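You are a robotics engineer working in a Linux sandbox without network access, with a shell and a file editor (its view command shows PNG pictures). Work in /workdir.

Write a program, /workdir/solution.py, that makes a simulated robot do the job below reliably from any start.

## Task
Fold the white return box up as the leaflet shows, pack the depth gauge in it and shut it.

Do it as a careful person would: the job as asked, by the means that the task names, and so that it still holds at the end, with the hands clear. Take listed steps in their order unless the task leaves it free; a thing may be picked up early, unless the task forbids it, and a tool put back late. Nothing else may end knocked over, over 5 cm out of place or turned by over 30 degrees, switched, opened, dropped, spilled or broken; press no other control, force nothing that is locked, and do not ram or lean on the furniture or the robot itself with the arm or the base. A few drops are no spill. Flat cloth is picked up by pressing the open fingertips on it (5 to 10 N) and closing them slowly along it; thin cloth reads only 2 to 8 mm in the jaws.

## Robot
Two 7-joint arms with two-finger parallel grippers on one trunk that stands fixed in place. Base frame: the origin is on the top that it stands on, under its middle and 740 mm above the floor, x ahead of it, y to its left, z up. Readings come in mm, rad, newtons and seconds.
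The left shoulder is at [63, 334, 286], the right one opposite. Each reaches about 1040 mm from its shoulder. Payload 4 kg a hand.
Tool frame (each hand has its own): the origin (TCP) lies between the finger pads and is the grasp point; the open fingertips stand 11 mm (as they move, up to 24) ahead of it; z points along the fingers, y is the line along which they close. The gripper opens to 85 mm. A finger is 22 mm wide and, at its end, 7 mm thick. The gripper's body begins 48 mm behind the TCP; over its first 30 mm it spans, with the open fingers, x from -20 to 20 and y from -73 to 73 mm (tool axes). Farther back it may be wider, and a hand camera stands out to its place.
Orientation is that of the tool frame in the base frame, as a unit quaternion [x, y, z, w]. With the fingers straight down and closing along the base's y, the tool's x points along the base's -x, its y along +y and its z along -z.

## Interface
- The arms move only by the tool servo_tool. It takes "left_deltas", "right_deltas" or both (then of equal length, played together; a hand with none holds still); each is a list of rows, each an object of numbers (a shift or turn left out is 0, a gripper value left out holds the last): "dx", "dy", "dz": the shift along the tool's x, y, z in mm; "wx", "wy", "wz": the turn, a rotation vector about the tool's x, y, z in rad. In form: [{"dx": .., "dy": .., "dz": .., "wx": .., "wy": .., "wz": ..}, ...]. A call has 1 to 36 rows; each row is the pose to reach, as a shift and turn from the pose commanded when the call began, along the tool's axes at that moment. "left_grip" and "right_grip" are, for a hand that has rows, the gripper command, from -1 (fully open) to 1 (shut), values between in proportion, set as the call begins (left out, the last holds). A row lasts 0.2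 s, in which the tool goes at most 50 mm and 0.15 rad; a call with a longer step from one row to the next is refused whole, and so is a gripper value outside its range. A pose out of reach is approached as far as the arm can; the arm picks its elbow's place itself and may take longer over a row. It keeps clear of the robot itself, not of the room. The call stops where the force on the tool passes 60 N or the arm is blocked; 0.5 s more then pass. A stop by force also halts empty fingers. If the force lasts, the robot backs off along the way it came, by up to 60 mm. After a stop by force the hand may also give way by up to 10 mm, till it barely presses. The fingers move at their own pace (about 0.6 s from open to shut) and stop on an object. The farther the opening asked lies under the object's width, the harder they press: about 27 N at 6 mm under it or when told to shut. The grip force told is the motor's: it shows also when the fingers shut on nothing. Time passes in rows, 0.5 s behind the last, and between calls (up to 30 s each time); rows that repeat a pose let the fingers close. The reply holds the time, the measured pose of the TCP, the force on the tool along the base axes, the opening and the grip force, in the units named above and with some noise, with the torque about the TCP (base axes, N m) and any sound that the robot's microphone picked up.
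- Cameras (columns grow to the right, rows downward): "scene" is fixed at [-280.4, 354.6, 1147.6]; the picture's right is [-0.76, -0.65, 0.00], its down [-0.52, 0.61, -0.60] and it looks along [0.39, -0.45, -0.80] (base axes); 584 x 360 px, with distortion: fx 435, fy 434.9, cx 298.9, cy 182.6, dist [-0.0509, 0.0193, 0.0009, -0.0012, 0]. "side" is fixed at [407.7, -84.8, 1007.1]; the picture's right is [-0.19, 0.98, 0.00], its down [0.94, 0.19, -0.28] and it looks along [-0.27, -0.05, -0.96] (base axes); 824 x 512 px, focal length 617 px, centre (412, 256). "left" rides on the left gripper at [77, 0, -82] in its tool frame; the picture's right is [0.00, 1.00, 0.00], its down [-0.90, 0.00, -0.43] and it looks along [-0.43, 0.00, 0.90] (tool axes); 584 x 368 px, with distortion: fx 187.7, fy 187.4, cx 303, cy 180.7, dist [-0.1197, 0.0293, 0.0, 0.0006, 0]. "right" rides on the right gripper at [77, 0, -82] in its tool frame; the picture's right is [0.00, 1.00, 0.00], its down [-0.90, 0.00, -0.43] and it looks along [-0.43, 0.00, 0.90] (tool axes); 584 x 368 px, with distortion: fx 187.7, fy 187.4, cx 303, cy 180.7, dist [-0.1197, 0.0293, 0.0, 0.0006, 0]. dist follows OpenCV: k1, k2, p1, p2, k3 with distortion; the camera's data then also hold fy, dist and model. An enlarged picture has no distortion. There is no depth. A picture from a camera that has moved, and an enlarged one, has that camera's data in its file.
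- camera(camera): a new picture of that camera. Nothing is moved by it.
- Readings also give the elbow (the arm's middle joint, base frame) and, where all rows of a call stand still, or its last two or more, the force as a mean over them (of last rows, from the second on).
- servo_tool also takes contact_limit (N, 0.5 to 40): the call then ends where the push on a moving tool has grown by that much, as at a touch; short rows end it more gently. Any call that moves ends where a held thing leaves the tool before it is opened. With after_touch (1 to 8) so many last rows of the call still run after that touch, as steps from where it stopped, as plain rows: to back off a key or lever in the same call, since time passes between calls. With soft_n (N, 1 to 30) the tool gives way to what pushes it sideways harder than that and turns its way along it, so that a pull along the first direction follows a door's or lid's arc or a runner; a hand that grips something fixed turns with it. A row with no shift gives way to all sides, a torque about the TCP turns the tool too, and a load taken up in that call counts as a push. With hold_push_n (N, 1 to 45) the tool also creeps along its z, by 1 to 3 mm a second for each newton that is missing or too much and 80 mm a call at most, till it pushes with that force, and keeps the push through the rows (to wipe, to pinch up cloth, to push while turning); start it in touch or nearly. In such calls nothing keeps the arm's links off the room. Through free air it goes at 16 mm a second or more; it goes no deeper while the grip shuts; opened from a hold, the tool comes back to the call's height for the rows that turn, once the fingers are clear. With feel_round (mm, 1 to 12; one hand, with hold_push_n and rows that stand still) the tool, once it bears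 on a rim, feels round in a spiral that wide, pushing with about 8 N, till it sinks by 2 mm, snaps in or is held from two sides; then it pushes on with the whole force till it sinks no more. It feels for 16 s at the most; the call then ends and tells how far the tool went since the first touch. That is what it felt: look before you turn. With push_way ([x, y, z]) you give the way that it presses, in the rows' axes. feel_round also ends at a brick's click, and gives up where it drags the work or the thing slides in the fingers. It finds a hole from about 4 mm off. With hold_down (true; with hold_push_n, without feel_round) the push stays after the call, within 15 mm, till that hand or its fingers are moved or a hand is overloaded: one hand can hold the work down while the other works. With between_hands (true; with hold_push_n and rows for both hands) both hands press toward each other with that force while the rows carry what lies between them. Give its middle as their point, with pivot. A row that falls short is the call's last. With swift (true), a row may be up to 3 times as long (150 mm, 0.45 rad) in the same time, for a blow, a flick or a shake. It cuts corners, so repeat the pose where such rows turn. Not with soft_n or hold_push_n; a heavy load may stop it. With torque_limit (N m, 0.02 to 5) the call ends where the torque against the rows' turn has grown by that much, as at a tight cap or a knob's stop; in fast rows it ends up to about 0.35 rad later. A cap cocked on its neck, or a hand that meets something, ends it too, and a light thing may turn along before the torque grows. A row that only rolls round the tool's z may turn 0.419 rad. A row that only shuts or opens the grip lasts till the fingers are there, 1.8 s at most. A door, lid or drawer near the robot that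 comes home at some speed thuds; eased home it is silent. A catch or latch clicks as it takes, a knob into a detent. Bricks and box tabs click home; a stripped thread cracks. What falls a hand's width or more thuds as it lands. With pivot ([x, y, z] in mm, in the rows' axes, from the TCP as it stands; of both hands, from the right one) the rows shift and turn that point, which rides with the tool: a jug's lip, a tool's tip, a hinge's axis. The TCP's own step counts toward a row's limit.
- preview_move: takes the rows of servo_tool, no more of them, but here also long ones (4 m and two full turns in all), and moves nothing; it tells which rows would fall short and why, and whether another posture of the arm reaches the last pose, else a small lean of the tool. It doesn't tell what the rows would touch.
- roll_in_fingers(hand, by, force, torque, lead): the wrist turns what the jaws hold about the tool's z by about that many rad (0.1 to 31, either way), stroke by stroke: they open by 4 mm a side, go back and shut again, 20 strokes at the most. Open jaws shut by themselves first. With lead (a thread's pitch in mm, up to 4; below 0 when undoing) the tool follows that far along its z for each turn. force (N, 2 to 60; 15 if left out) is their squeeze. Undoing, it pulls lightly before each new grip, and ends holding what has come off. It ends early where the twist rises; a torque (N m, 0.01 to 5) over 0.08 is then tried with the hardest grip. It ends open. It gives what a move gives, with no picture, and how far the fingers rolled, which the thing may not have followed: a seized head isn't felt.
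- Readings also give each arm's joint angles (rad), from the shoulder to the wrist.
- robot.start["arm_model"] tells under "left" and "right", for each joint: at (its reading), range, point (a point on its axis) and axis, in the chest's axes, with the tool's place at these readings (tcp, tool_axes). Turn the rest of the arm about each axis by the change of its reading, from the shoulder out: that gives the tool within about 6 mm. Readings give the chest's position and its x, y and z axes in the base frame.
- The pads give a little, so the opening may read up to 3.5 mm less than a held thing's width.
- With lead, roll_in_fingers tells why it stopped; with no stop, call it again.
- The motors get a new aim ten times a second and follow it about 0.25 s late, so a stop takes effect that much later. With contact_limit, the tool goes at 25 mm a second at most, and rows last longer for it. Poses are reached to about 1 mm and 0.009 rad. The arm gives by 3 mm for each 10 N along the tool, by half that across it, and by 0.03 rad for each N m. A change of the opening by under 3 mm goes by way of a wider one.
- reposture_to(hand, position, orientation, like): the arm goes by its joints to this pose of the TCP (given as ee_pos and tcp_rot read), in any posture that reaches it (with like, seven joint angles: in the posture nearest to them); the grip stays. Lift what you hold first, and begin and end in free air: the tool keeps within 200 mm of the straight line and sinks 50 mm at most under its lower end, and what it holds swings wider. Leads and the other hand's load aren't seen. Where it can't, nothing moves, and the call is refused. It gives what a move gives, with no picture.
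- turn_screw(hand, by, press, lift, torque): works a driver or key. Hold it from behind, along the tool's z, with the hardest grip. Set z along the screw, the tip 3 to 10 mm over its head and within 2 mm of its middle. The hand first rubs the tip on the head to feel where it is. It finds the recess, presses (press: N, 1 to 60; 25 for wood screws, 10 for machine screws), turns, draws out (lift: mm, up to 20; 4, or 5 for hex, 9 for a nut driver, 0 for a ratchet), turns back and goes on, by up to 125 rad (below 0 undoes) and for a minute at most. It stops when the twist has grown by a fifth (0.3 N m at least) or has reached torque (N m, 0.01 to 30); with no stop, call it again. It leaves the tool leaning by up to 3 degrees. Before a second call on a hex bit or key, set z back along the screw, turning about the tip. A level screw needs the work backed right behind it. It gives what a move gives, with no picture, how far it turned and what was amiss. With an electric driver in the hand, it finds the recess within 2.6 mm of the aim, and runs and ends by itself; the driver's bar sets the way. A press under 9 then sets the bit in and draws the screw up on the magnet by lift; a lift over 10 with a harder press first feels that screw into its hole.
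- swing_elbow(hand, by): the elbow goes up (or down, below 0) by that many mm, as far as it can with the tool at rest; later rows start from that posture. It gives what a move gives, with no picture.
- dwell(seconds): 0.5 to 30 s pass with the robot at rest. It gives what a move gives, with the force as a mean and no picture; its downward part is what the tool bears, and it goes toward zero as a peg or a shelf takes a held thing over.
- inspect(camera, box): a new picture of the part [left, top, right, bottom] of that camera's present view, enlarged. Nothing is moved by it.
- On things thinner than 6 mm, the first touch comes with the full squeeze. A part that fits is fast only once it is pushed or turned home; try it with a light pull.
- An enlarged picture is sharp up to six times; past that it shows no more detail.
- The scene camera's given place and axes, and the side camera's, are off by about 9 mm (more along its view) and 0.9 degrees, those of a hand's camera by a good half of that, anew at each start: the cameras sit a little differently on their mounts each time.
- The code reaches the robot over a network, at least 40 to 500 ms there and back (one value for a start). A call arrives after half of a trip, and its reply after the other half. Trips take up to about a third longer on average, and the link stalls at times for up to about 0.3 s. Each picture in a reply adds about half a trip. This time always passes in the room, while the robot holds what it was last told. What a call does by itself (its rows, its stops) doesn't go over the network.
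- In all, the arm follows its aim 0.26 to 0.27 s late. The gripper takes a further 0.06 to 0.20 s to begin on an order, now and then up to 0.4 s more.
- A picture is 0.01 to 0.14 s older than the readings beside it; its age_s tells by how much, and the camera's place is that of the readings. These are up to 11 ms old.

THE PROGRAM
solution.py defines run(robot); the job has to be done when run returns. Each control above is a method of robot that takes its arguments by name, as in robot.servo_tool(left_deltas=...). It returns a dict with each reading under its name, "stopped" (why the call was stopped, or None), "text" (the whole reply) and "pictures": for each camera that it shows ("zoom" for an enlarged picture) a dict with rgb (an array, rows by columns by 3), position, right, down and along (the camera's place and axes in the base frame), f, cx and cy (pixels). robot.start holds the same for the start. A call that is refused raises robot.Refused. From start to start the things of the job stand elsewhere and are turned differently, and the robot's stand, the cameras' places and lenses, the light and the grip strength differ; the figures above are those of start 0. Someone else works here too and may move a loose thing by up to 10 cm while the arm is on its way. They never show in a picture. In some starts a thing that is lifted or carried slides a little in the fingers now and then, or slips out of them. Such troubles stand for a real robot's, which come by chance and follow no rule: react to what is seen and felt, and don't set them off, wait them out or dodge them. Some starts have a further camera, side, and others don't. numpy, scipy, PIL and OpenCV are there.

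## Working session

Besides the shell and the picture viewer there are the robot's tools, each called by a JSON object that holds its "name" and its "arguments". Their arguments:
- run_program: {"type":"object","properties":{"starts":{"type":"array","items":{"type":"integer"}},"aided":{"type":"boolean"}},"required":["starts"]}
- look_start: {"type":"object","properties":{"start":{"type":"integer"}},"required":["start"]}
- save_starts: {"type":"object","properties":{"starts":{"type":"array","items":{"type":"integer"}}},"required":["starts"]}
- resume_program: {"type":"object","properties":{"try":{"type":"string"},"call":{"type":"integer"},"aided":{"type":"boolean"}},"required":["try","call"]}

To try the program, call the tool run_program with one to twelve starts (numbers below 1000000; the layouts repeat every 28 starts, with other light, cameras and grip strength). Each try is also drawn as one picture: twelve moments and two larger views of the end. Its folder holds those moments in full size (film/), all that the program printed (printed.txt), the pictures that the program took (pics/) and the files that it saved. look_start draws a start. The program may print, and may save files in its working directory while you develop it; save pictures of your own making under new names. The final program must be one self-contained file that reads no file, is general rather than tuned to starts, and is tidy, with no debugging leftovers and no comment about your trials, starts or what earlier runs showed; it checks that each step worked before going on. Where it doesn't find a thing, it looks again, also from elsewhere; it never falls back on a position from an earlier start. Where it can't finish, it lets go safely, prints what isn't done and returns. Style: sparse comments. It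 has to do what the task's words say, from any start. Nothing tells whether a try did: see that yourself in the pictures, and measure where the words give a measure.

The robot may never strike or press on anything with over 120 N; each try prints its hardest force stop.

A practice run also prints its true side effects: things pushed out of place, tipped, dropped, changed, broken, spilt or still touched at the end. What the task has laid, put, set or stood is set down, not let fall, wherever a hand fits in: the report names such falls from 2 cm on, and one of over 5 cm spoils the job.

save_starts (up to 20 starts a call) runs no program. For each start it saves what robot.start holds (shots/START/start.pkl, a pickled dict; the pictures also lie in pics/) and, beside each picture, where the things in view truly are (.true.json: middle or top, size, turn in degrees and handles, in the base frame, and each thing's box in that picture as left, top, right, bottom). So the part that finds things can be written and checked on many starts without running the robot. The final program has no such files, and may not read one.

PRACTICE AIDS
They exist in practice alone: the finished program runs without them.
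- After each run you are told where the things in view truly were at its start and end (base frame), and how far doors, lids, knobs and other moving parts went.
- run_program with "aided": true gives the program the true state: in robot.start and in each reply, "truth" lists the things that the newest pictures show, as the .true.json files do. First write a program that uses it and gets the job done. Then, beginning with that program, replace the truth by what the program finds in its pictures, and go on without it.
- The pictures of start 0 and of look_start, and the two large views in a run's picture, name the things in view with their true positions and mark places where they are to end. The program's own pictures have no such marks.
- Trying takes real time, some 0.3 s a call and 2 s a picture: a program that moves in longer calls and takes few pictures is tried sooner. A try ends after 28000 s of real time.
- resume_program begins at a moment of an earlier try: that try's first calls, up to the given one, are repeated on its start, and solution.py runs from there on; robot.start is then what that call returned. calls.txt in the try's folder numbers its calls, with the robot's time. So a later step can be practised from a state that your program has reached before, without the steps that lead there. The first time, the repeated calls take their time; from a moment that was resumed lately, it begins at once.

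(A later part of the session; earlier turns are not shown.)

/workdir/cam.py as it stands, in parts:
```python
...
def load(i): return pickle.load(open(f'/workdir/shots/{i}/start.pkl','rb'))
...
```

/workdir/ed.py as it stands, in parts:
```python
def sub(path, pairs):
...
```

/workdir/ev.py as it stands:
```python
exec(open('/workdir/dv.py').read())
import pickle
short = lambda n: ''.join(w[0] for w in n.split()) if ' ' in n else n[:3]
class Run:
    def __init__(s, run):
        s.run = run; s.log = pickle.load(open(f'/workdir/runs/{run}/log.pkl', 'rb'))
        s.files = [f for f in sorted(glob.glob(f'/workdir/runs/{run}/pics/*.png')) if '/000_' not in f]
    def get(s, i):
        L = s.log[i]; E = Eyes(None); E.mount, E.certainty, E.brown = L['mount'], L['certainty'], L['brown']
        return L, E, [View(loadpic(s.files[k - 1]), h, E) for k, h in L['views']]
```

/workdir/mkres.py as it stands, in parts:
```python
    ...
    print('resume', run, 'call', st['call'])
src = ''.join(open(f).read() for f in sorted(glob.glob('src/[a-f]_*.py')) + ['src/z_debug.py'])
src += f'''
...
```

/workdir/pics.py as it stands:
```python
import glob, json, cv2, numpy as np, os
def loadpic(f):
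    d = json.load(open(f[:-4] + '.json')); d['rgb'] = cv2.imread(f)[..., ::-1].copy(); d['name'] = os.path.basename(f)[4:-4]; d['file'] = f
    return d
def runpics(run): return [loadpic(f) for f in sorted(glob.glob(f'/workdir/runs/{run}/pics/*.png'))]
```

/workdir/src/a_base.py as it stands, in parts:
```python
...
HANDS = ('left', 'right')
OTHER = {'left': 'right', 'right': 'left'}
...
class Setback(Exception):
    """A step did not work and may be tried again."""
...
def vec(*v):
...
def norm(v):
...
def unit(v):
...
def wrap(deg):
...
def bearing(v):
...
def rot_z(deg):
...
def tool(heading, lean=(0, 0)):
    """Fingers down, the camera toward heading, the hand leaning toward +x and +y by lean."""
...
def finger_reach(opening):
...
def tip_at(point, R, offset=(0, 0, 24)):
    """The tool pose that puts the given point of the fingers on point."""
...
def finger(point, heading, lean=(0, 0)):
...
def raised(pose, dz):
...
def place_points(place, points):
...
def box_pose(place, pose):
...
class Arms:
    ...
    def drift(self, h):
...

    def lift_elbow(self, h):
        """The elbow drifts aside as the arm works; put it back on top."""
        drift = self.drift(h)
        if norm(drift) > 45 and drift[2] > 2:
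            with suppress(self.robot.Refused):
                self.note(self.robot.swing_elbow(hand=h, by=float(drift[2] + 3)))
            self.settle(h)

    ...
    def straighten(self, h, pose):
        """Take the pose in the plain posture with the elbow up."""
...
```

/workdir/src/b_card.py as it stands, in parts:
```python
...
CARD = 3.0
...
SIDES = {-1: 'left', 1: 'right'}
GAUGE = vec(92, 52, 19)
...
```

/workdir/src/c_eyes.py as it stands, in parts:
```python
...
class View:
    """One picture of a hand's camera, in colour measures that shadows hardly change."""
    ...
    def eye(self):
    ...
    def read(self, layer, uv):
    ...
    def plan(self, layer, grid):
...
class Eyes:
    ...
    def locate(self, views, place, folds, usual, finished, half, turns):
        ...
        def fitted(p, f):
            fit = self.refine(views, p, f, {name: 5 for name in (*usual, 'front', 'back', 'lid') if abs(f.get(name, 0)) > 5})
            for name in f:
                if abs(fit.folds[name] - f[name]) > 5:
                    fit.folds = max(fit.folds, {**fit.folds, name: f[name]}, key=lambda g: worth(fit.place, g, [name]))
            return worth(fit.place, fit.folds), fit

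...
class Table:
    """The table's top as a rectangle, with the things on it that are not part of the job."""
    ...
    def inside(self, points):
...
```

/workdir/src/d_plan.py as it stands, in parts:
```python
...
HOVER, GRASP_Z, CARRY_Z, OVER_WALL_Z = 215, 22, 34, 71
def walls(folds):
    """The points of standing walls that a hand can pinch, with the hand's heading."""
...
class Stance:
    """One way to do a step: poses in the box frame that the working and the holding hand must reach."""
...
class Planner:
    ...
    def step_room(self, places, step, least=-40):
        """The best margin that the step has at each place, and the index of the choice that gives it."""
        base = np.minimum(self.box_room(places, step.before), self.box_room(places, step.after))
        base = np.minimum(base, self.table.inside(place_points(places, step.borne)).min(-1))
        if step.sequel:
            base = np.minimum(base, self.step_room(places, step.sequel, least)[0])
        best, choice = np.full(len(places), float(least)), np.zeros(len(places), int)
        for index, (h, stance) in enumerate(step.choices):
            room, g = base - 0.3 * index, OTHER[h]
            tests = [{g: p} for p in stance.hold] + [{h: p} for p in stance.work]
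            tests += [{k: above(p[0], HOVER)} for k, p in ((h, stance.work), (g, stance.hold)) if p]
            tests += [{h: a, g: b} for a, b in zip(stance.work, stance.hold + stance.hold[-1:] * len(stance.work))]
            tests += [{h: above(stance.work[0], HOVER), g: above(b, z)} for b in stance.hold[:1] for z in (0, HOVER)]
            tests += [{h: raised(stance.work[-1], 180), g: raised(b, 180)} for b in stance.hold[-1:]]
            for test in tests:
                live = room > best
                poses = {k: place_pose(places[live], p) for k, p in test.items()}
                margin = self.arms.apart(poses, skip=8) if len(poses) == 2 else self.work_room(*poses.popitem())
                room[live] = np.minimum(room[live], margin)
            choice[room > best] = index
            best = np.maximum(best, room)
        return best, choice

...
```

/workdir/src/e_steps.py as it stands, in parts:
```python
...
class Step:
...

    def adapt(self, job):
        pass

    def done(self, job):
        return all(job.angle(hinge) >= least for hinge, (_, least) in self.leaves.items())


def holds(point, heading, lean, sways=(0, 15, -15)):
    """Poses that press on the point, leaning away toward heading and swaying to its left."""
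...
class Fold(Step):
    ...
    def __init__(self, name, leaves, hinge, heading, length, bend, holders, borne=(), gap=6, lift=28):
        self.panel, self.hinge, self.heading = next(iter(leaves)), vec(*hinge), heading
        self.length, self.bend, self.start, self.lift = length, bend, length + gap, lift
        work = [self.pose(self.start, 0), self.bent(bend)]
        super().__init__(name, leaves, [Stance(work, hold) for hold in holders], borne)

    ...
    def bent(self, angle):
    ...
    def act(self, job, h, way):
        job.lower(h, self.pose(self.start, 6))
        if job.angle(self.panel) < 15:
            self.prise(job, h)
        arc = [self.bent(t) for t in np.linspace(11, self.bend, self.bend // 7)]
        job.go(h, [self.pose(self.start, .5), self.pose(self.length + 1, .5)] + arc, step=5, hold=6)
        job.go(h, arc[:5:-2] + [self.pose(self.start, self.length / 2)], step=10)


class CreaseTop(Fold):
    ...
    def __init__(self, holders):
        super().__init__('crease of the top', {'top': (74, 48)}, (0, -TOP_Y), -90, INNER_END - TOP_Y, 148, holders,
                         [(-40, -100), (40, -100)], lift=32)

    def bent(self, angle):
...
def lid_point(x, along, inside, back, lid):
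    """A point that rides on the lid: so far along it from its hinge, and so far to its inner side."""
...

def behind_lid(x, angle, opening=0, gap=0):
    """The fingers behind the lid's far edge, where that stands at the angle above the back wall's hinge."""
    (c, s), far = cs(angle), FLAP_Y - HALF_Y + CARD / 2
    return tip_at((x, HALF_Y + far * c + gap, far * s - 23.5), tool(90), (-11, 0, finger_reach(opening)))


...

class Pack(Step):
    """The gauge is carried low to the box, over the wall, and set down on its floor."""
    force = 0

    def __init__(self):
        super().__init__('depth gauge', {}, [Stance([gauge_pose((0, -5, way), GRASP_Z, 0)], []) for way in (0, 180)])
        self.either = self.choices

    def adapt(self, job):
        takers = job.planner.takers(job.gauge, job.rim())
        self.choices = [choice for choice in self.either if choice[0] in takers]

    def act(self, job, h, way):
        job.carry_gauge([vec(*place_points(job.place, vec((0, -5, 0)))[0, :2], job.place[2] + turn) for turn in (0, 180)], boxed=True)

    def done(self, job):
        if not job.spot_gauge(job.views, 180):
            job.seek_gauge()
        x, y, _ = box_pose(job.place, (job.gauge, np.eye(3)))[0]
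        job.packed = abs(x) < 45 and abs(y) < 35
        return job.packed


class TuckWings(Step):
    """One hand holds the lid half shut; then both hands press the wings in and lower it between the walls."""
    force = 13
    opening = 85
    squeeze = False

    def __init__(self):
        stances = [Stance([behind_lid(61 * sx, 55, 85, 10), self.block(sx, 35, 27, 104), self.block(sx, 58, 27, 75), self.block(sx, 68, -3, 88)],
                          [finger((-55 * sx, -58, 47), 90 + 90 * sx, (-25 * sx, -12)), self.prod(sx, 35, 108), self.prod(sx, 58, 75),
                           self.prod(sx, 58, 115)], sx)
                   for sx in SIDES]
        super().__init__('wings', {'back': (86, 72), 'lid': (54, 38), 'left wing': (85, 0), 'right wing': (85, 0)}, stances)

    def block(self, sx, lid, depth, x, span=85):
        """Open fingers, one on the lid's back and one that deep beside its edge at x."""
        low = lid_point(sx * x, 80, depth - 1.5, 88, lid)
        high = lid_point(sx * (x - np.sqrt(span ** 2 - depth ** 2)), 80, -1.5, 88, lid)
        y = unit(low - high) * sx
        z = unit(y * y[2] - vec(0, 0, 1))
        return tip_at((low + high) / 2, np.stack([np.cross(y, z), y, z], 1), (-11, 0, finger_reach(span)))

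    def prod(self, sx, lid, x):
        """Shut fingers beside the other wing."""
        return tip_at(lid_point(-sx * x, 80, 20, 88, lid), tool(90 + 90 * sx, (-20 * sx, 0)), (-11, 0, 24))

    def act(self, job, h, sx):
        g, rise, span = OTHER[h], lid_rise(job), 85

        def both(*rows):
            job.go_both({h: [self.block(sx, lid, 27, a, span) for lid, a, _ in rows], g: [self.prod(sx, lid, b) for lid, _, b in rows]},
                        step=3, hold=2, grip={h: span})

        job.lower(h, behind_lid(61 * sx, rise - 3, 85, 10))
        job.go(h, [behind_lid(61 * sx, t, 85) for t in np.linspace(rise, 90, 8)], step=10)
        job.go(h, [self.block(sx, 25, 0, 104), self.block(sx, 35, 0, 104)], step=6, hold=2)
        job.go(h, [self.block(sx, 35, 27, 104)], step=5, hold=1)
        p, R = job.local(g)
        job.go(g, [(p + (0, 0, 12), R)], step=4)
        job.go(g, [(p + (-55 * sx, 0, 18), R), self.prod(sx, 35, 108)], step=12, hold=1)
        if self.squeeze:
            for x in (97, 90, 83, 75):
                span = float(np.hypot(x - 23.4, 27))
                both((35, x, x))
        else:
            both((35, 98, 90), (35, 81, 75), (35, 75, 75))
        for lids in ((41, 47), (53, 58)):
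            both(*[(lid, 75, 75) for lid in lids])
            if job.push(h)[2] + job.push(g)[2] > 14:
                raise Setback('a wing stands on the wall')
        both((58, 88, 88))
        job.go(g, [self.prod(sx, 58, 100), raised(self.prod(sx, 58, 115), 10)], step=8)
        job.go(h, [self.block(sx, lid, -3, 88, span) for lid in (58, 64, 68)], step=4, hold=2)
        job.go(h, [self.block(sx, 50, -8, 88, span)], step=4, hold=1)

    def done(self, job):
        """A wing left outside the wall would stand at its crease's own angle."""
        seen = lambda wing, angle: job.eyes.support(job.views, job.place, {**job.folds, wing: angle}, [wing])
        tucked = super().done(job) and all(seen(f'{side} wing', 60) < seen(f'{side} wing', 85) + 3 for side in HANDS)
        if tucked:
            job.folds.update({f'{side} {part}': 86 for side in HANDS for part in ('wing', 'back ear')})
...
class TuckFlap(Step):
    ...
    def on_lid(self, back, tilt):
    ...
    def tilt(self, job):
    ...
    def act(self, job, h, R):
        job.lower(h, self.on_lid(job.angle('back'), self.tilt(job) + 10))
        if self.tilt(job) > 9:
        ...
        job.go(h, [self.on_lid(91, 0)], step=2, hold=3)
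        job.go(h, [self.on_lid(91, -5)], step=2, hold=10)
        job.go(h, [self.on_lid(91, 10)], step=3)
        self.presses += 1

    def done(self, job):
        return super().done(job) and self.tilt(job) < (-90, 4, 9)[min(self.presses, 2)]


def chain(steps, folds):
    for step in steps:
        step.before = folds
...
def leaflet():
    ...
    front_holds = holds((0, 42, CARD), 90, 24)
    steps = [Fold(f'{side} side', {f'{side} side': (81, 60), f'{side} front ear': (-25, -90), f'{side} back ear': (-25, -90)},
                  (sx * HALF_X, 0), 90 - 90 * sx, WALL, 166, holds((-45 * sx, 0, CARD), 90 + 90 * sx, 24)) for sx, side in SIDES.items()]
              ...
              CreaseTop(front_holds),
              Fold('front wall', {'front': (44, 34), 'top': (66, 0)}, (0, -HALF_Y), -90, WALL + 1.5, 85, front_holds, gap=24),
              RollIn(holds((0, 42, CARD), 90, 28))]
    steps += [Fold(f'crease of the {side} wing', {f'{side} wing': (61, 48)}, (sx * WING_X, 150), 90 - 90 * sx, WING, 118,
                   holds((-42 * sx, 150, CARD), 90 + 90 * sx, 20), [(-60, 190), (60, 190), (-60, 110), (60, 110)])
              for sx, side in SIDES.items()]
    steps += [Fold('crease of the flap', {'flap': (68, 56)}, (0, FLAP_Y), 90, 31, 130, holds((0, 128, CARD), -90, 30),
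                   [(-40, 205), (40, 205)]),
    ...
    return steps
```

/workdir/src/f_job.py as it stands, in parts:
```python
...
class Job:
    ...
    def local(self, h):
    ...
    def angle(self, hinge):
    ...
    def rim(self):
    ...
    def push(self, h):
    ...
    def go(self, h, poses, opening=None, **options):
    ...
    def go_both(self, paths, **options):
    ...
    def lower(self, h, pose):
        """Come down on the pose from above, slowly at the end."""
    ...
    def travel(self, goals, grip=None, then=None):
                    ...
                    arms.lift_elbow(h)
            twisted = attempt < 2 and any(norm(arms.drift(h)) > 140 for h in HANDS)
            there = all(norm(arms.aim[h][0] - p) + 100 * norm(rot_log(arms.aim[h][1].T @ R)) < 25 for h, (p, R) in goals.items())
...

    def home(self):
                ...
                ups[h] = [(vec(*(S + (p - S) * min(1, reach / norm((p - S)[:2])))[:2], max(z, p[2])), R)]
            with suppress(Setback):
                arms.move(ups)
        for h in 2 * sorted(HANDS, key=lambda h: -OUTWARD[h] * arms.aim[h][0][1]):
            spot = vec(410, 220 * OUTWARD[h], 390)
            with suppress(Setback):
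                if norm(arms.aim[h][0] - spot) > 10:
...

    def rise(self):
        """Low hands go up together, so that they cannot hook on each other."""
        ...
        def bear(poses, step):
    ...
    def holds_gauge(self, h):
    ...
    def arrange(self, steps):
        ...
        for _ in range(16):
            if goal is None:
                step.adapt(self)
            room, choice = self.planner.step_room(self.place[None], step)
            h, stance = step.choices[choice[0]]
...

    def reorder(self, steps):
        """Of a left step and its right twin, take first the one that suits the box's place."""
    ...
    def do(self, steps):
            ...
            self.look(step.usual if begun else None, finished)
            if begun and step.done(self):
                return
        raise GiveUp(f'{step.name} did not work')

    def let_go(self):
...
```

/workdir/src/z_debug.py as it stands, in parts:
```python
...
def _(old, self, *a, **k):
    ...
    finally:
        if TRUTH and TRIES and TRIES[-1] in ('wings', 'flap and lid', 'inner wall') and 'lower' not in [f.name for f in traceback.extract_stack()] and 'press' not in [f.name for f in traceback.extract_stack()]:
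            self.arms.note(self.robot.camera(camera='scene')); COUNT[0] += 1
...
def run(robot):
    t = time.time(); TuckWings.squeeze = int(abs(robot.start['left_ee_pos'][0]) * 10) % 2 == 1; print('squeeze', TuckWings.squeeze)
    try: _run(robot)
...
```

View /tmp/o2.png

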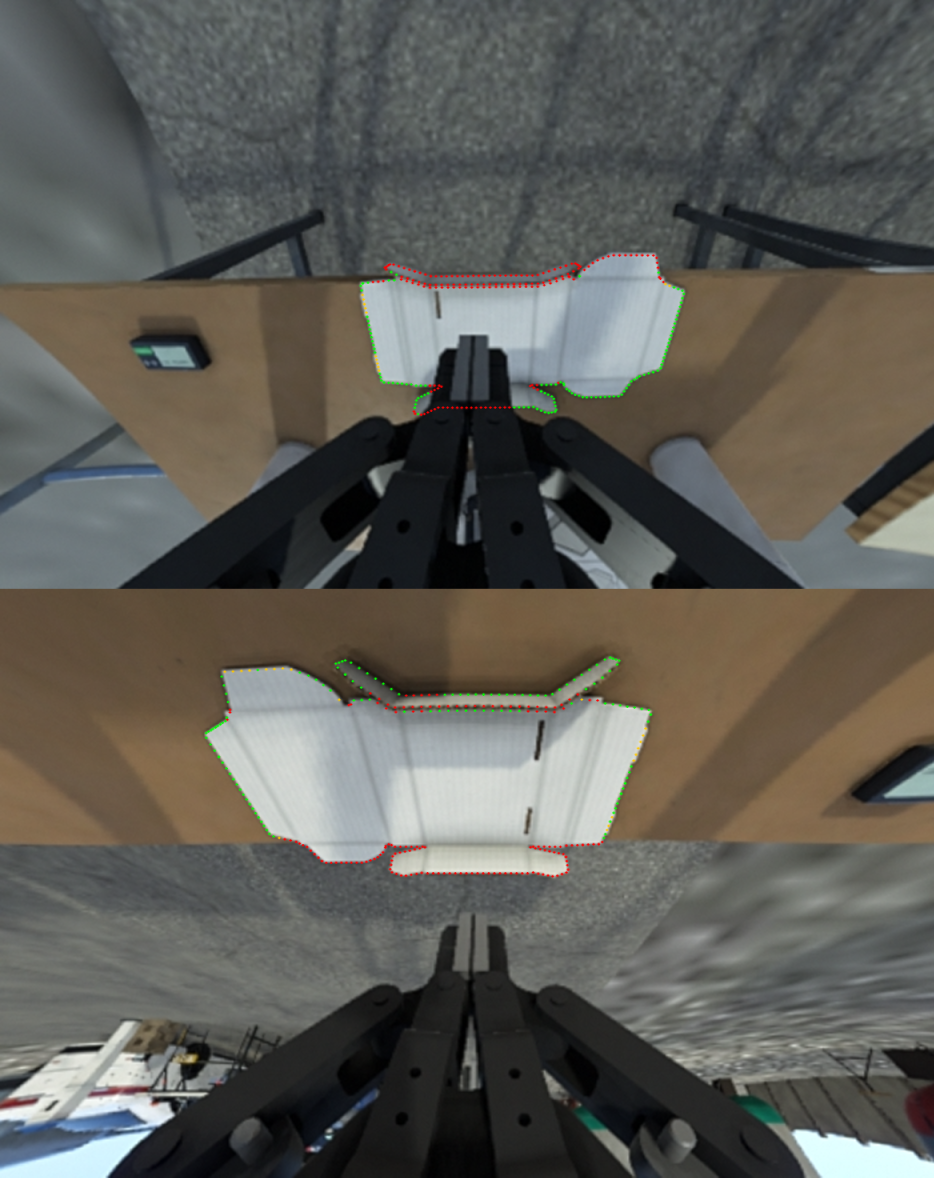

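```bash
cd /workdir && cat > e19.py <<'EOF'
"""force at the end of each Fold's arc against the true result"""
exec(open('/workdir/ev.py').read())
out = {}
for d in sorted(sum((glob.glob(f'runs/{b}_start*') for b in sys.argv[1:]), [])):
    log = pickle.load(open(d + '/log.pkl', 'rb')); M = pickle.load(open(d + '/moves.pkl', 'rb'))
    for a, b in zip(log, log[1:]):
        if not b['usual'] or b['truth'][0] is None: continue
        n = next(iter(b['usual']))
        if not (n.endswith(('side', 'wing')) or n in ('top', 'flap', 'front')) or 'inner' in b['usual']: continue
        ms = [m for m in M if 'left_ee_pos' in m and a['time'] < m['time'] <= b['time'] and m['by'][-1] == 'act']
        if len(ms) < 2: continue
        m = [m for m in ms if any(h + '_mean force' in m for h in HANDS)]
        if not m: continue
        m = m[-1]; F = [rot_z(a['place'][2]).T @ vec(*m.get(h + '_mean force', m[h + '_contact_force'])) for h in HANDS]
        f = min(F, key=lambda f: f[2])
        if n.startswith('left'): f = f * (-1, 1, 1)
        out.setdefault(n.split()[-1], []).append('%.0f:%.1f,%.1f' % (b['truth'][1][n], f[0] if ' ' in n else f[1], f[2]))
for k, v in out.items(): print(k, ' '.join(sorted(v, key=lambda s: float(s.split(':')[0]))))
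EOF
python3 e19.py 074
```

```text
side 9:0.1,-0.1 9:0.1,-0.0 79:4.4,15.3 79:7.1,17.7 80:5.5,16.8 80:3.8,20.8 80:11.3,15.0 80:7.6,18.6 80:5.7,16.7 81:-5.9,17.3 81:6.1,17.1 82:-6.3,17.4 82:8.0,17.3 82:11.5,15.7 82:8.3,17.3 82:10.3,16.9 83:10.3,19.0 83:9.1,18.7 83:10.1,17.5 83:10.3,17.7 83:8.0,19.5 83:9.5,18.2 84:9.9,20.0 84:9.1,19.6 84:9.4,18.3 84:9.6,18.4 88:3.0,13.8 91:3.9,9.2 93:3.3,10.0
top 6:0.1,-0.1 10:0.2,0.0 10:-0.0,0.1 11:0.2,-0.5 13:-0.0,0.1 14:0.1,-0.1 14:-0.1,0.1 74:-2.8,2.3 74:-2.3,2.1 74:-2.8,2.1 74:-3.0,1.8 74:-2.9,1.9 75:-2.8,1.8 76:-3.0,2.5 76:-2.5,2.4 76:-2.7,2.1 76:-2.4,2.1 77:-2.7,1.9 78:-2.5,2.0
front 41:-3.2,-1.1 42:-3.5,0.8 42:-3.5,-0.2 42:-3.8,1.1 42:-3.5,1.9 43:-3.6,1.6 44:-3.2,-0.0 44:-3.4,-0.4 44:-3.4,-0.5 44:-3.4,-1.2 44:-3.5,-0.5 45:-3.6,-0.1
wing 7:-0.1,-0.1 10:0.0,0.1 11:0.1,0.2 11:0.0,0.4 12:0.0,-0.1 55:3.3,3.2 55:3.2,2.5 55:3.7,2.9 55:3.9,2.4 55:3.7,2.6 56:3.5,2.9 56:3.0,2.5 56:3.6,2.4 57:3.2,2.7 58:3.6,1.3 58:3.3,2.3 58:2.6,2.5 58:3.3,2.7 58:2.9,2.9 59:3.0,3.0 59:3.2,2.2 59:3.5,1.2 59:3.1,2.2 59:3.0,2.3 59:3.6,2.0 60:4.2,-0.2 62:4.0,0.0 63:3.2,1.7 63:4.1,0.4
flap 66:2.9,2.2 67:2.2,3.6 68:3.2,1.6 68:3.1,1.9 69:3.4,1.4 69:2.8,1.8 69:3.4,1.5 69:3.6,1.0 69:3.6,1.3 70:3.8,0.9 70:4.0,1.1 70:3.9,1.0
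```

```bash
cd /workdir && cat > e20.py <<'EOF'
exec(open('/workdir/ev.py').read())
for d in sorted(glob.glob('runs/074_start*')):
    log = pickle.load(open(d + '/log.pkl', 'rb')); M = pickle.load(open(d + '/moves.pkl', 'rb')); out = []
    for a, b in zip(log, log[1:]):
        if not b['usual'] or b['truth'][0] is None: continue
        n = next(iter(b['usual']))
        if not n.endswith('ear'): continue
        ms = [m for m in M if 'left_ee_pos' in m and a['time'] < m['time'] <= b['time'] and m['by'][-1] == 'act' and any(h + '_mean force' in m for h in HANDS)]
        out += ['%.1f' % min(norm(vec(*m.get(h + '_mean force', m[h + '_contact_force']))) for h in HANDS) for m in ms]
    print(d[-8:], *out)
EOF
python3 e20.py; python3 - <<'EOF'
import pickle, glob, numpy as np
for d in sorted(glob.glob('/workdir/runs/074_start*')):
    M = [m for m in pickle.load(open(d + '/moves.pkl', 'rb')) if 'left_ee_pos' in m]; out = []
    for h in ('left', 'right'):
        Q = np.array([m[h + '_joint angles'] for m in M]); t = np.array([m['time'] for m in M]); by = [m['by'][-1] for m in M]
        tw = (abs(Q[:, 2]) > 1.5) | (abs(Q[:, 4]) > 1.5); edges = np.flatnonzero(np.diff(np.r_[0, tw, 0]))
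        for a, b in edges.reshape(-1, 2):
            k = (a + b - 1) // 2
            out.append('%s %.0f-%.0f(%s>%s) q%s' % (h[0], t[a], t[b - 1], by[a], by[min(b, len(by) - 1)], Q[k, :6].round(1).tolist()))
    print(d[-8:], *out, sep='\n    ')
EOF
```

```text
4_start1 0.5 0.4 0.6 0.4
_start11 0.6 0.6 0.6 0.7
_start13 0.6 0.8 0.5 0.5
_start16 0.6 0.6 0.5 0.4
_start17 0.6 0.8 0.7 0.4
_start19 0.5 0.6 0.4 0.4
4_start2 0.3 0.6 0.8 0.5
_start20 0.5 0.6 0.6 0.8
_start25 0.5 0.8 0.8 0.5
4_start4 0.4 0.5 0.6 0.3
4_start5 0.5 0.5 0.5 0.7
4_start9 0.5 0.6 0.5 0.6
4_start1
    l 868-880(lower>act) q[0.3, 0.7, 0.0, 2.5, -1.9, 0.8]
    l 1072-1101(lower>rise) q[1.0, 0.8, 0.2, 2.1, -1.8, 0.4]
    l 1122-1141(lower>rise) q[0.6, 0.7, -0.0, 2.3, -1.8, 0.3]
    l 1162-1189(lower>rise) q[0.2, 0.6, -0.1, 2.4, -1.8, 0.5]
    r 858-904(lower>rise) q[0.3, 0.7, -0.1, 2.4, -1.9, 0.4]
_start11
_start13
    l 456-482(lower>rise) q[1.1, 0.8, -0.5, 2.4, 2.2, 0.7]
    r 889-969(act>straighten) q[-0.2, 0.3, -0.7, 1.4, -2.9, -1.5]
_start16
    l 196-196(rise>travel) q[1.2, 0.3, 1.7, 2.2, -0.3, 1.0]
_start17
    l 1033-1063(lower>rise) q[1.0, 0.8, 0.4, 2.3, -1.8, 0.8]
    r 398-430(lower>rise) q[1.0, 0.8, -0.5, 2.3, 2.2, 0.7]
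_start19
    l 1102-1114(tuck>rise) q[0.6, 0.5, -0.1, 2.3, -1.6, 0.4]
    r 334-363(lower>rise) q[1.2, 0.6, -0.1, 2.4, 1.9, 0.4]
    r 420-447(lower>rise) q[1.3, 0.7, -0.1, 2.4, 1.9, 0.5]
4_start2
    l 308-338(press>rise) q[0.3, 0.7, 0.3, 2.3, -1.5, 0.7]
    l 357-385(lower>rise) q[0.1, 0.7, 0.1, 2.4, -1.6, 0.6]
    r 1004-1031(lower>rise) q[1.1, 0.6, -0.3, 2.4, 2.1, 0.6]
_start20
    l 1123-1288(rise>straighten) q[0.2, 0.4, -0.6, 2.1, -2.8, -0.8]
    r 972-998(lower>rise) q[1.0, 0.7, -0.3, 2.4, 2.1, 0.6]
_start25
    l 344-373(lower>rise) q[1.2, 0.7, -0.4, 2.4, 2.1, 0.6]
    l 1282-1303(lower>rise) q[1.0, 0.7, -0.5, 2.4, 2.1, 0.6]
    l 1329-1354(lower>rise) q[1.0, 0.8, -0.6, 2.4, 2.0, 0.7]
    r 1006-1034(lower>rise) q[1.3, 0.6, -0.1, 2.4, 2.0, 0.4]
    r 1306-1320(rise>lift_elbow) q[-0.8, 0.8, -2.1, 2.2, 0.6, 1.4]
    r 1352-1381(act>straighten) q[-0.8, 0.8, -2.2, 2.1, 0.5, 1.5]
4_start4
    l 176-205(lower>rise) q[0.5, 0.7, -0.2, 2.4, -1.8, 0.4]
    l 383-414(lower>rise) q[0.7, 0.7, 0.2, 2.4, -1.9, 0.6]
    l 828-858(lower>rise) q[1.0, 0.8, 0.5, 2.4, -2.0, 0.9]
    r 486-518(lower>rise) q[0.7, 0.7, -0.1, 2.4, -2.0, 0.4]
    r 540-569(lower>rise) q[0.7, 0.7, -0.0, 2.4, -2.0, 0.4]
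    r 593-639(lower>rise) q[0.9, 0.7, 0.2, 2.4, -2.0, 0.7]
4_start5
    l 782-807(lower>rise) q[0.5, 0.7, -0.1, 2.2, -1.6, 0.4]
    r 234-263(lower>rise) q[0.3, 0.6, -0.1, 2.4, -1.6, 0.3]
    r 281-308(lower>rise) q[0.2, 0.7, -0.2, 2.4, -1.7, 0.3]
    r 587-627(lower>rise) q[0.9, 0.7, 0.2, 2.3, -2.1, 0.5]
    r 836-839(lower>act) q[0.5, 0.8, 0.4, 2.3, -1.8, 0.8]
4_start9
    l 238-435(lower>straighten) q[0.4, 0.7, -0.5, 2.2, -2.4, -0.4]
    l 1135-1164(lower>rise) q[1.0, 0.8, 0.4, 2.4, -2.0, 0.8]
    l 1290-1296(press>act) q[0.6, 0.7, 0.4, 2.4, -1.5, 0.9]
    l 1313-1313(act>rise) q[0.6, 0.7, 0.4, 2.4, -1.5, 0.9]
    r 528-556(lower>rise) q[1.4, 0.7, -0.1, 2.4, 1.7, 0.5]
    r 1350-1425(lift_elbow>straighten) q[3.1, -1.3, 1.6, 1.2, 1.0, 1.7]
```

```bash
cd /workdir && cat dv.py | head -30; cat mock.py; ls runs/074_start4/pics | head -12; cat ed.py
```

```text
import sys, time; sys.path.insert(0,'/workdir')
from pics import *; import cam
for f in sorted(glob.glob('/workdir/src/[a-f]_*.py')): exec(compile(open(f).read(), f, 'exec'))
np.set_printoptions(precision=2, suppress=True, linewidth=200)
def overlay(E, v, place, folds, k=2):
    im = cv2.resize(v.picture['rgb'], None, fx=k, fy=k, interpolation=cv2.INTER_CUBIC)
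    pick, uv, n, s, good = E.match_rim(v, E.card.frames(place, folds), 2)
    for p, g, d in zip(uv, good, s): cv2.circle(im, tuple((p * k * 4 - 2).round().astype(int)), 4, (0, 255, 0) if g and abs(d) < 1 else (255, 200, 0) if g else (255, 0, 0), -1, cv2.LINE_AA, 2)
    return im
def views_of(run, E, skip0=True): return [View(p, p['name'], E) for p in runpics(run) if p['name'] in HANDS and not (skip0 and '/000_' in p['file'])]
"""Kinematic mock: no physics; looks return what the step should have left. Catches Python errors and shows plans."""
exec(open('/workdir/dv.py').read())
import traceback
class R:
    class Refused(Exception): pass
    def __init__(s, n):
        s.start = cam.load(n); s.st = dict(s.start); s.t = 0; s.pics = [p for p in runpics(f'048_start{n}')]; s.calls = 0; s.k = 0
        s.hand = [p for p in s.pics if p['name'] in HANDS and '/000_' not in p['file']]
    def rep(s): s.calls += 1; return dict(s.st, stopped=None, text='', time=s.t)
    def servo_tool(s, **a):
        for h in HANDS:
            if h + '_deltas' in a:
                D = a[h + '_deltas']; assert 1 <= len(D) <= 36; prev = np.zeros(6)
                for d in D:
                    v = vec(*d.values()); assert norm(v[:3] - prev[:3]) <= 50 and norm(rot_log(rot(prev[3:]).T @ rot(v[3:]))) <= .15; prev = v
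                Rm = Rotation.from_quat(s.st[h + '_tcp_rot']).as_matrix()
                s.st[h + '_ee_pos'] = vec(*s.st[h + '_ee_pos']) + Rm @ v[:3]; s.st[h + '_tcp_rot'] = Rotation.from_matrix(Rm @ rot(v[3:])).as_quat()
                o = 42.5 * (1 - a[h + '_grip']); s.st[h + '_opening'] = 52 if abs(o - 42) < .1 else o
                x = Rm[:, 0]; s.st[h + '_mean force'] = vec(*x[:2] * 20, 6)
        s.t += .2 * len(D) + .7; return s.rep()
    def reposture_to(s, hand, position, orientation, like):
        s.st[hand + '_ee_pos'], s.st[hand + '_tcp_rot'] = position, orientation; return s.rep()
    def swing_elbow(s, hand, by): return s.rep()
    def dwell(s, seconds): return s.rep()
    def camera(s, camera):
        p = [p for p in s.pics if p['name'] == 'scene'][0] if camera == 'scene' else s.hand[s.k % 4]; s.k += camera != 'scene'
        return dict(s.rep(), pictures={camera: p})
def fake_sight(self, usual, finished, half, turns):
    self.nlook = getattr(self, 'nlook', 0) + 2; self.views = []
    self.folds = {**self.folds, **usual}; return True
Job.sight = fake_sight
Arms.lift_elbow = lambda self, h: None
Arms.drift = lambda self, h: vec(0, 0, 0)
Eyes.support = lambda *a: 0
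RollIn.done = lambda self, job: job.folds.update(self.usual) or True
def wrapm(name, f):
    old = getattr(Job, name); setattr(Job, name, lambda self, *a, **k: f(old, self, *a, **k))
def _s(old, self):
    global find_gauge
    find_gauge = FG; old(self); find_gauge = lambda views, c, *a: (self.gauge.copy(), 1.0)
FG = find_gauge
wrapm('survey', _s)
def _c(old, self): self.eyes.bare = lambda *a: 0; self.eyes.refine = lambda v, p, f, *a, **k: Fit(p, f, 1, 100, 0); old(self)
wrapm('calibrate', _c)
def _sl(old, self, c): old(self, c); OUT.append('>%s' % self.place.round().astype(int).tolist())
wrapm('slide', _sl)
def _g(old, self, e, **k): old(self, e, **k); OUT.append('G%s' % self.gauge.round().astype(int).tolist())
wrapm('carry_gauge', _g)
def _a(old, self, st):
    r = old(self, st); OUT.append('%d%s' % (15 - len(st), r[0][0])); return r
wrapm('arrange', _a)
_m = Arms.move
def mv(self, paths, **k):
    r = _m(self, paths, **k)
    P = getattr(JOB[0], 'planner', None)
    if P:
        for h, p in paths.items():
            m = P.room(h, stacked(p)).min()
            if m < -8:
                q = p[int(P.room(h, stacked(p)).argmin())]; c, rr = self.balls(h, *q); sp = norm(c[8] - self.shoulder[h])
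                why = 'tbl' if self.ease(h, *q, c, rr) > m + .1 else 'near' if abs(sp - 252 - m) < .1 else 'far' if abs(710 - sp - m) < .1 else 'roll' if abs(1.5 * (172 - abs(self.roll(h, *q))) - m) < .1 else 'bend' if abs(2.5 * (113 - np.degrees(np.arccos(unit(c[8] - c[12]) @ q[1][:, 2]))) - m) < .1 else 'pillar%d@%d,%d,%d' % ((norm(c[:13, None, :2] - self.feet).min(-1) - rr[:13]).argmin(), *q[0])
                w = '(%s %s %d %s)' % (h[0], why, m // 10 * 10, traceback.extract_stack()[-2].name)
                if w not in OUT[-4:]: OUT.append(w)
        m = self.apart(self.aim, skip=8)
        w = '(apart %d %s)' % (m // 10 * 10, [f.name for f in traceback.extract_stack()[:-1] if f.name not in ('go', 'go_both', 'lower')][-1])
        if m < -5 and w not in OUT[-4:]: OUT.append(w)
    return r
Arms.move = mv
JOB = [None]; _i = Job.__init__
def ini(self, r): _i(self, r); JOB[0] = self
Job.__init__ = ini
for n in map(int, sys.argv[1:]):
    OUT = []; r = R(n); t = time.time(); run(r)
    print(n, ' '.join(OUT[:70]).replace(', ', ','), '| sim %.0f cpu %.0f' % (r.t, time.time() - t), flush=True)
000_left.json
000_left.png
000_right.json
000_right.png
000_scene.json
000_scene.png
000_side.json
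000_side.png
008_left.json
008_left.png
009_right.json
009_right.png
def sub(path, pairs):
    s = open(path).read()
    for a, b in pairs:
        if isinstance(a, tuple):
            i = s.index(a[0]); j = s.index(a[1], i) if a[1] else len(s); s = s[:i] + b + s[j:]
        else:
            assert s.count(a) == 1, (path, a, s.count(a)); s = s.replace(a, b)
    open(path, 'w').write(s)
```

```bash
cd /workdir && cat > e21.py <<'EOF'
"""front edge of the table seen in each survey view, along the x axis"""
exec(open('/workdir/ev.py').read())
for run in sys.argv[1:]:
    r = Run(run); st = pickle.load(open(f'runs/{run}/state_00.pkl', 'rb')); T = Table.__new__(Table); T.__dict__.update(st['table'])
    E = Eyes(None); pics = []
    for f in r.files:
        p = loadpic(f); pics.append((p, f[:-4].split('_')[-1]))
        if pics[-1][1] == 'scene': break
    V = [View(p, h, E) for p, h in pics]; E.mount = r.log[0]['mount']
    k = np.argmin(T.limits - T.normals @ vec(400, 0)); n = T.normals[k]; t = vec(-n[1], n[0]); out = []
    d, a = np.meshgrid(np.arange(-80, 81, 2.), np.arange(-300, 301, 5.), indexing='ij')
    grid = np.concatenate([(T.limits[k] + d)[..., None] * n + (a + t @ vec(300, 0))[..., None] * t, 0 * d[..., None]], -1)
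    for v in V:
        w = v.plan(v.wood, grid) > .5; seen = (v.plan(v.wood * 0 + 1, grid) > .99).all(0) & w[:20].all(0)
        edge = d[:, 0][w.shape[0] - 1 - np.argmax(w[::-1], 0)][seen]
        out.append('%s %s' % (v.hand[0], '%.0f' % np.median(edge) if len(edge) > 5 else '-'))
    print(run, n.round(2), T.limits[k], *out)
EOF
python3 e21.py 074_start{4,25,17,9,1,2,5,11,13,16,19,20}
```

```text
074_start4 [ 1.   -0.02] 370.0 l -18 r -20 l -24 r -18 s -4
074_start25 [1. 0.] 320.0 l -12 r -10 l -18 r -20 s -16
074_start17 [1. 0.] 360.0 l -4 r -6 l -10 r -10 s -16
074_start9 [1. 0.] 370.0 l -16 r -14 l -20 r -20 s -10
074_start1 [ 1.   -0.01] 410.0 l -8 r -6 l -12 r -8 s -12
074_start2 [ 0.71 -0.71] 360.0 l -8 r -2 l -12 r -8 s -12
074_start5 [ 0.71 -0.71] 360.0 l -10 r -2 l -10 r -8 s -24
074_start11 [0.71 0.7 ] 460.0 l -8 r -16 l -12 r - s -2
074_start13 [1. 0.] 360.0 l -4 r -4 l -8 r -10 s -14
074_start16 [ 0.71 -0.71] 450.0 l -2 r -4 l - r -4 s -8
074_start19 [1. 0.] 410.0 l -8 r -6 l -10 r -12 s -38
074_start20 [ 0.71 -0.7 ] 360.0 l -12 r -4 l -10 r -8 s -10
```

```bash
cd /workdir && cp -r src src_bak5 && cat > /tmp/p1.py <<'EOF'
from ed import sub
sub('src/e_steps.py', [
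('''    def adapt(self, job):
        pass

    def done(self, job):
        return all(''', '''    def adapt(self, job):
        pass

    def margin(self, places):
        return np.inf

    def done(self, job):
        return all('''),
('''        work = [self.pose(self.start, 0), self.bent(bend)]
''', '''        self.felt = False
        work = [self.pose(self.start, 0), self.bent(bend)]
'''),
('''        job.go(h, arc[:5:-2] + [self.pose(self.start, self.length / 2)], step=10)
''', '''        self.felt = norm(job.push(h)) > 1.6
        job.go(h, arc[:5:-2] + [self.pose(self.start, self.length / 2)], step=10)
        if not self.felt:
            raise Setback('the finger lost the edge')

    def done(self, job):
        return self.felt and super().done(job)
'''),
(('def behind_lid(', 'class Pack(Step)'), '''def behind_lid(x, back, lid, opening=0, gap=0, along=84):
    """The fingers against the lid's far edge while it leans back, and on its face once it leans forward."""
    face, edge = (lid_point(x, a, -1.5, back, lid) for a in (along, along + 30))
    return tip_at((x, max(face[1], edge[1]) + gap, min(face[2], edge[2] - 23.5)), tool(90), (-11, 0, finger_reach(opening)))


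PREBEND = False


class LiftLid(Step):
    """The lid is lifted by a wing, which creases its hinge."""
    force = 25
    opening = 40

    def __init__(self):
        super().__init__('lid off the table', {'back': (2, -90), 'lid': (31, 16)} if PREBEND else {'back': (24, 13), 'lid': (0, -90)}, [
            Stance([self.pose(sx, 0), self.pose(sx, 60)], hold, sx) for sx in SIDES for hold in holds((0, -15, CARD), -90, 24, (-15 * sx, 0))],
            [(0, 130)])

    def pose(self, sx, angle):
        back, lid = (angle / 10, angle * 1.04) if PREBEND else (angle, 0)
        return finger(lid_point(sx * 78, 49, 10.5, back, lid), 90, (0, 35 - back - lid))

    def act(self, job, h, sx):
        job.lower(h, self.pose(sx, 0))
        job.go(h, [self.pose(sx, 0)], 0, hold=3)
        job.go(h, [self.pose(sx, t) for t in range(5, 61, 5)], hold=8)
        job.go(h, [self.pose(sx, t) for t in range(55, 29, -5)], hold=1)
        job.go(h, [self.pose(sx, 30)], 40, hold=2)


class RaiseBack(Step):
    """A finger pushes the lid from behind till the back wall stands and the lid tips forward."""
    force = 13

    def __init__(self):
        work = [behind_lid(0, 20, 5, gap=15), behind_lid(0, 50, 30), behind_lid(0, 90, 46)] + [behind_lid(0, 92, 33, along=12)] * PREBEND
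        super().__init__('back wall', {'back': (47, 36), 'lid': (33 if PREBEND else 22, -10)},
                         [Stance(work, hold) for hold in holds((0, -66, 41), -90, 33, (0, 20, -20))], [(0, -97)])

    def act(self, job, h, way):
        start = job.angle('back'), job.angle('lid')
        job.lower(h, behind_lid(0, *start, gap=15))
        if PREBEND:
            job.go(h, [behind_lid(0, *a) for a in np.linspace(start, (66, 42), 14)], step=10)
            down = [behind_lid(0, 66 + 26 * t, 42 - 9 * t, along=84 - 72 * t) for t in np.linspace(0, 1, 6)]
            job.go(h, down, step=6, hold=6)
            job.go(h, down[::-1] + [behind_lid(0, 45, 33), behind_lid(0, 40, 30, gap=10)], step=12)
            return
        job.go(h, [behind_lid(0, *a) for a in np.linspace(start, (80, 15), 14)], step=10)
        job.go(h, [behind_lid(0, 90, t) for t in (15, 25, 35, 46)], step=6, hold=6)
        job.go(h, [behind_lid(0, *a) for a in np.linspace((90, 35), (45, 22), 5)] + [behind_lid(0, 40, 20, gap=10)], step=12)


'''),
('''        self.either = self.choices

    def adapt(self, job):
        takers = job.planner.takers(job.gauge, job.rim())
        self.choices = [choice for choice in self.either if choice[0] in takers]
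''', '''        self.either, self.gauge = self.choices, None

    def adapt(self, job):
        takers = job.planner.takers(job.gauge, job.rim())
        self.choices, self.gauge = [choice for choice in self.either if choice[0] in takers], job.gauge

    def margin(self, places):
        """The box faces the gauge, which then need not go round the lid."""
        return 54 - abs(wrap(bearing(self.gauge - places) - places[:, 2] + 90)) / 2
'''),
('''        x, y, _ = box_pose(job.place, (job.gauge, np.eye(3)))[0]
        job.packed = abs(x) < 45 and abs(y) < 35
''', '''        corners = place_points(job.gauge, GAUGE / 2 * [(a, b, 0) for a in (-1, 1) for b in (-1, 1)])
        job.packed = all((abs(box_pose(job.place, (p, np.eye(3)))[0][:2] - (0, 8)) < (76, 56)).all() for p in corners)
'''),
(('class TuckWings(Step)', '    def done(self, job):\n        """A wing left'), '''class TuckWings(Step):
    """One hand holds the lid half shut; then both hands press the wings in and lower it between the walls."""
    force = 13
    opening = 85

    def __init__(self):
        self.half = 40 if PREBEND else 37
        stances = [Stance([behind_lid(58 * sx, 45, 25, 85, 10), self.block(sx, self.half, 21, 102), self.block(sx, 58, 21, 74), self.block(sx, 68, -3, 86)],
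                          [finger((-55 * sx, -58, 47), 90 + 90 * sx, (-25 * sx, -12)), self.prod(sx, self.half, 108), self.prod(sx, 58, 74),
                           self.prod(sx, 58, 115)], sx)
                   for sx in SIDES]
        super().__init__('wings', {'back': (89, 72), 'lid': (52, 38), 'left wing': (85, 0), 'right wing': (85, 0)}, stances,
                         [(-70, -105), (70, -105)])

    def block(self, sx, lid, depth, x):
        """Open fingers, one on the lid's back and one that deep beside its edge at x."""
        low = lid_point(sx * x, 80, depth - 1.5, 88, lid)
        high = lid_point(sx * (x - np.sqrt(85 ** 2 - depth ** 2)), 80, -1.5, 88, lid)
        y = unit(low - high) * sx
        z = unit(y * y[2] - vec(0, 0, 1))
        return tip_at((low + high) / 2, np.stack([np.cross(y, z), y, z], 1), (-11, 0, finger_reach(85)))

    def prod(self, sx, lid, x):
        """Shut fingers beside the other wing."""
        return tip_at(lid_point(-sx * x, 80, 20, 88, lid), tool(90 + 90 * sx, (-20 * sx, 0)), (-11, 0, 24))

    def act(self, job, h, sx):
        g, half, start = OTHER[h], self.half, (job.angle('back'), job.angle('lid'))

        def both(lids, x):
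            job.go_both({h: [self.block(sx, lid, 21, x) for lid in lids], g: [self.prod(sx, lid, x) for lid in lids]}, step=3, hold=2)

        job.lower(h, behind_lid(58 * sx, *start, 85, 15))
        job.go(h, [behind_lid(58 * sx, *a, 85) for a in np.linspace(start, (76, 28), 8)], step=10)
        job.go(h, [self.block(sx, half - 8, 0, 102), self.block(sx, half, 0, 102), self.block(sx, half, 21, 102)], step=6, hold=2)
        # A light touch on each wing keeps the box from creeping once it is no longer held down.
        job.go(h, [self.block(sx, half, 21, 88)], step=3, hold=2)
        p, R = job.local(g)
        job.go(g, [(p + (0, 0, 12), R)], step=4)
        job.go(g, [(p + (-55 * sx, 0, 18), R), self.prod(sx, half, 108)], step=12, hold=1)
        job.go(g, [self.prod(sx, half, 88)], step=4, hold=1)
        both([half], 74)
        for lids in ((43, 48), (53, 58)):
            both(lids, 74)
            if job.push(h)[2] + job.push(g)[2] > 14:
                raise Setback('a wing stands on the wall')
        both([58], 86)
        job.go(g, [self.prod(sx, 58, 100), raised(self.prod(sx, 58, 115), 10)], step=8)
        job.go(h, [self.block(sx, lid, -3, 86) for lid in (58, 64, 68)], step=4, hold=2)
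        job.go(h, [self.block(sx, 50, -8, 86)], step=4, hold=1)

'''),
('''        job.go(h, [self.on_lid(91, -5)], step=2, hold=10)
        job.go(h, [self.on_lid(91, 10)], step=3)
        self.presses += 1

    def done(self, job):
        return super().done(job) and self.tilt(job) < (-90, 4, 9)[min(self.presses, 2)]
''', '''        job.go(h, [self.on_lid(91, -5)], step=2, hold=10)
        gave = job.push(h)[2] < 16
        job.go(h, [self.on_lid(91, 10)], step=3)
        if not gave:
            raise Setback('something is in the way of the lid')
        self.presses += 1

    def done(self, job):
        return super().done(job) and self.tilt(job) < (-90, 4, 9)[min(self.presses, 2)]
'''),
("{f'{side} side': (81, 60), f'{side} front ear': (-25, -90), f'{side} back ear': (-25, -90)}", "{f'{side} side': (82, -90), f'{side} front ear': (-28, -90), f'{side} back ear': (-28, -90)}"),
("{'front': (44, 34), 'top': (66, 0)}", "{'front': (43, -90), 'top': (69, -90)}"),
("{f'{side} wing': (61, 48)}", "{f'{side} wing': (58, -90)}"),
("{'flap': (68, 56)}", "{'flap': (69, -90)}"),
("{'top': (74, 48)}", "{'top': (75, 48)}"),
])
sub('src/d_plan.py', [
("        base = np.minimum(base, self.table.inside(place_points(places, step.borne)).min(-1))\n",
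 "        base = np.minimum(np.minimum(base, step.margin(places)), self.table.inside(place_points(places, step.borne)).min(-1))\n"),
])
sub('src/c_eyes.py', [
("{name: 5 for name in (*usual, 'front', 'back', 'lid') if abs(f.get(name, 0)) > 5}", "{name: 5 if name in usual else 2 for name in (*usual, 'back', 'lid') if abs(f.get(name, 0)) > 5}"),
])
sub('src/a_base.py', [
('''    def lift_elbow(self, h):
''', '''    def twisted(self, h):
        """Whether the arm has left its plain posture, for which all reaches are worked out."""
        joints = self.state[h + '_joint angles']
        return norm(self.drift(h)) > 140 or abs(joints[2]) > 1.5 or abs(joints[4]) > 2.3

    def lift_elbow(self, h):
'''),
])
sub('src/f_job.py', [
("any(norm(arms.drift(h)) > 140 for h in HANDS)", "any(map(arms.twisted, HANDS))"),
('''            with suppress(Setback):
                if len(back):
                    back = back[norm(back[:, :2] - self.gauge[:2]).argmin()::-1]
                    bear([*map(pose, back)], 25)
''', '''            if len(back) and self.holds_gauge(h):
                try:
                    bear([*map(pose, back[norm(back[:, :2] - self.gauge[:2]).argmin()::-1])], 25)
                except Setback:
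                    self.rise()
                    with suppress(Setback):
                        arms.straighten(h, pose(back[0], HOVER))
                    self.gauge = vec(*back[0, :2], twist + back[0, 2])
'''),
('''            if goal is None:
                step.adapt(self)
''', '''            for later in steps if goal is None else ():
                later.adapt(self)
'''),
('''    def reorder(self, steps):''', '''    def reorder(self, steps):'''),
('''            if begun and step.done(self):
                return
''', '''            if begun and step.done(self):
                self.folds.update(step.usual)
                return
'''),
])
sub('src/z_debug.py', [
("t = time.time(); TuckWings.squeeze = int(abs(robot.start['left_ee_pos'][0]) * 10) % 2 == 1; print('squeeze', TuckWings.squeeze)",
 "global PREBEND; t = time.time(); PREBEND = int(abs(robot.start['left_ee_pos'][0]) * 10) % 2 == 1; print('prebend', PREBEND)"),
("TRIES[-1] in ('wings', 'flap and lid', 'inner wall')", "TRIES[-1] in ('wings', 'flap and lid', 'lid off the table', 'back wall') and 'slide' not in [f.name for f in traceback.extract_stack()]"),
])
EOF
python3 /tmp/p1.py && grep -n 'lid_rise\|behind_lid' src/*.py | cut -c1-140; python3 - <<'EOF'
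import pickle
print([ (n, int(abs(pickle.load(open(f'/workdir/shots/{n}/start.pkl','rb'))['left_ee_pos'][0])*10)%2) for n in range(28)])
EOF
nproc
```

```text
src/e_steps.py:174:def behind_lid(x, back, lid, opening=0, gap=0, along=84):
src/e_steps.py:210:        work = [behind_lid(0, 20, 5, gap=15), behind_lid(0, 50, 30), behind_lid(0, 90, 46)] + [behind_lid(0, 92, 33, alon
src/e_steps.py:216:        job.lower(h, behind_lid(0, *start, gap=15))
src/e_steps.py:218:            job.go(h, [behind_lid(0, *a) for a in np.linspace(start, (66, 42), 14)], step=10)
src/e_steps.py:219:            down = [behind_lid(0, 66 + 26 * t, 42 - 9 * t, along=84 - 72 * t) for t in np.linspace(0, 1, 6)]
src/e_steps.py:221:            job.go(h, down[::-1] + [behind_lid(0, 45, 33), behind_lid(0, 40, 30, gap=10)], step=12)
src/e_steps.py:223:        job.go(h, [behind_lid(0, *a) for a in np.linspace(start, (80, 15), 14)], step=10)
src/e_steps.py:224:        job.go(h, [behind_lid(0, 90, t) for t in (15, 25, 35, 46)], step=6, hold=6)
src/e_steps.py:225:        job.go(h, [behind_lid(0, *a) for a in np.linspace((90, 35), (45, 22), 5)] + [behind_lid(0, 40, 20, gap=10)], step
src/e_steps.py:262:        stances = [Stance([behind_lid(58 * sx, 45, 25, 85, 10), self.block(sx, self.half, 21, 102), self.block(sx, 58, 21
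src/e_steps.py:287:        job.lower(h, behind_lid(58 * sx, *start, 85, 15))
src/e_steps.py:288:        job.go(h, [behind_lid(58 * sx, *a, 85) for a in np.linspace(start, (76, 28), 8)], step=10)
[(0, 1), (1, 1), (2, 0), (3, 0), (4, 1), (5, 0), (6, 0), (7, 1), (8, 0), (9, 1), (10, 0), (11, 0), (12, 1), (13, 1), (14, 0), (15, 0), (16, 0), (17, 0), (18, 0), (19, 0), (20, 1), (21, 0), (22, 0), (23, 0), (24, 0), (25, 1), (26, 0), (27, 1)]
2
```

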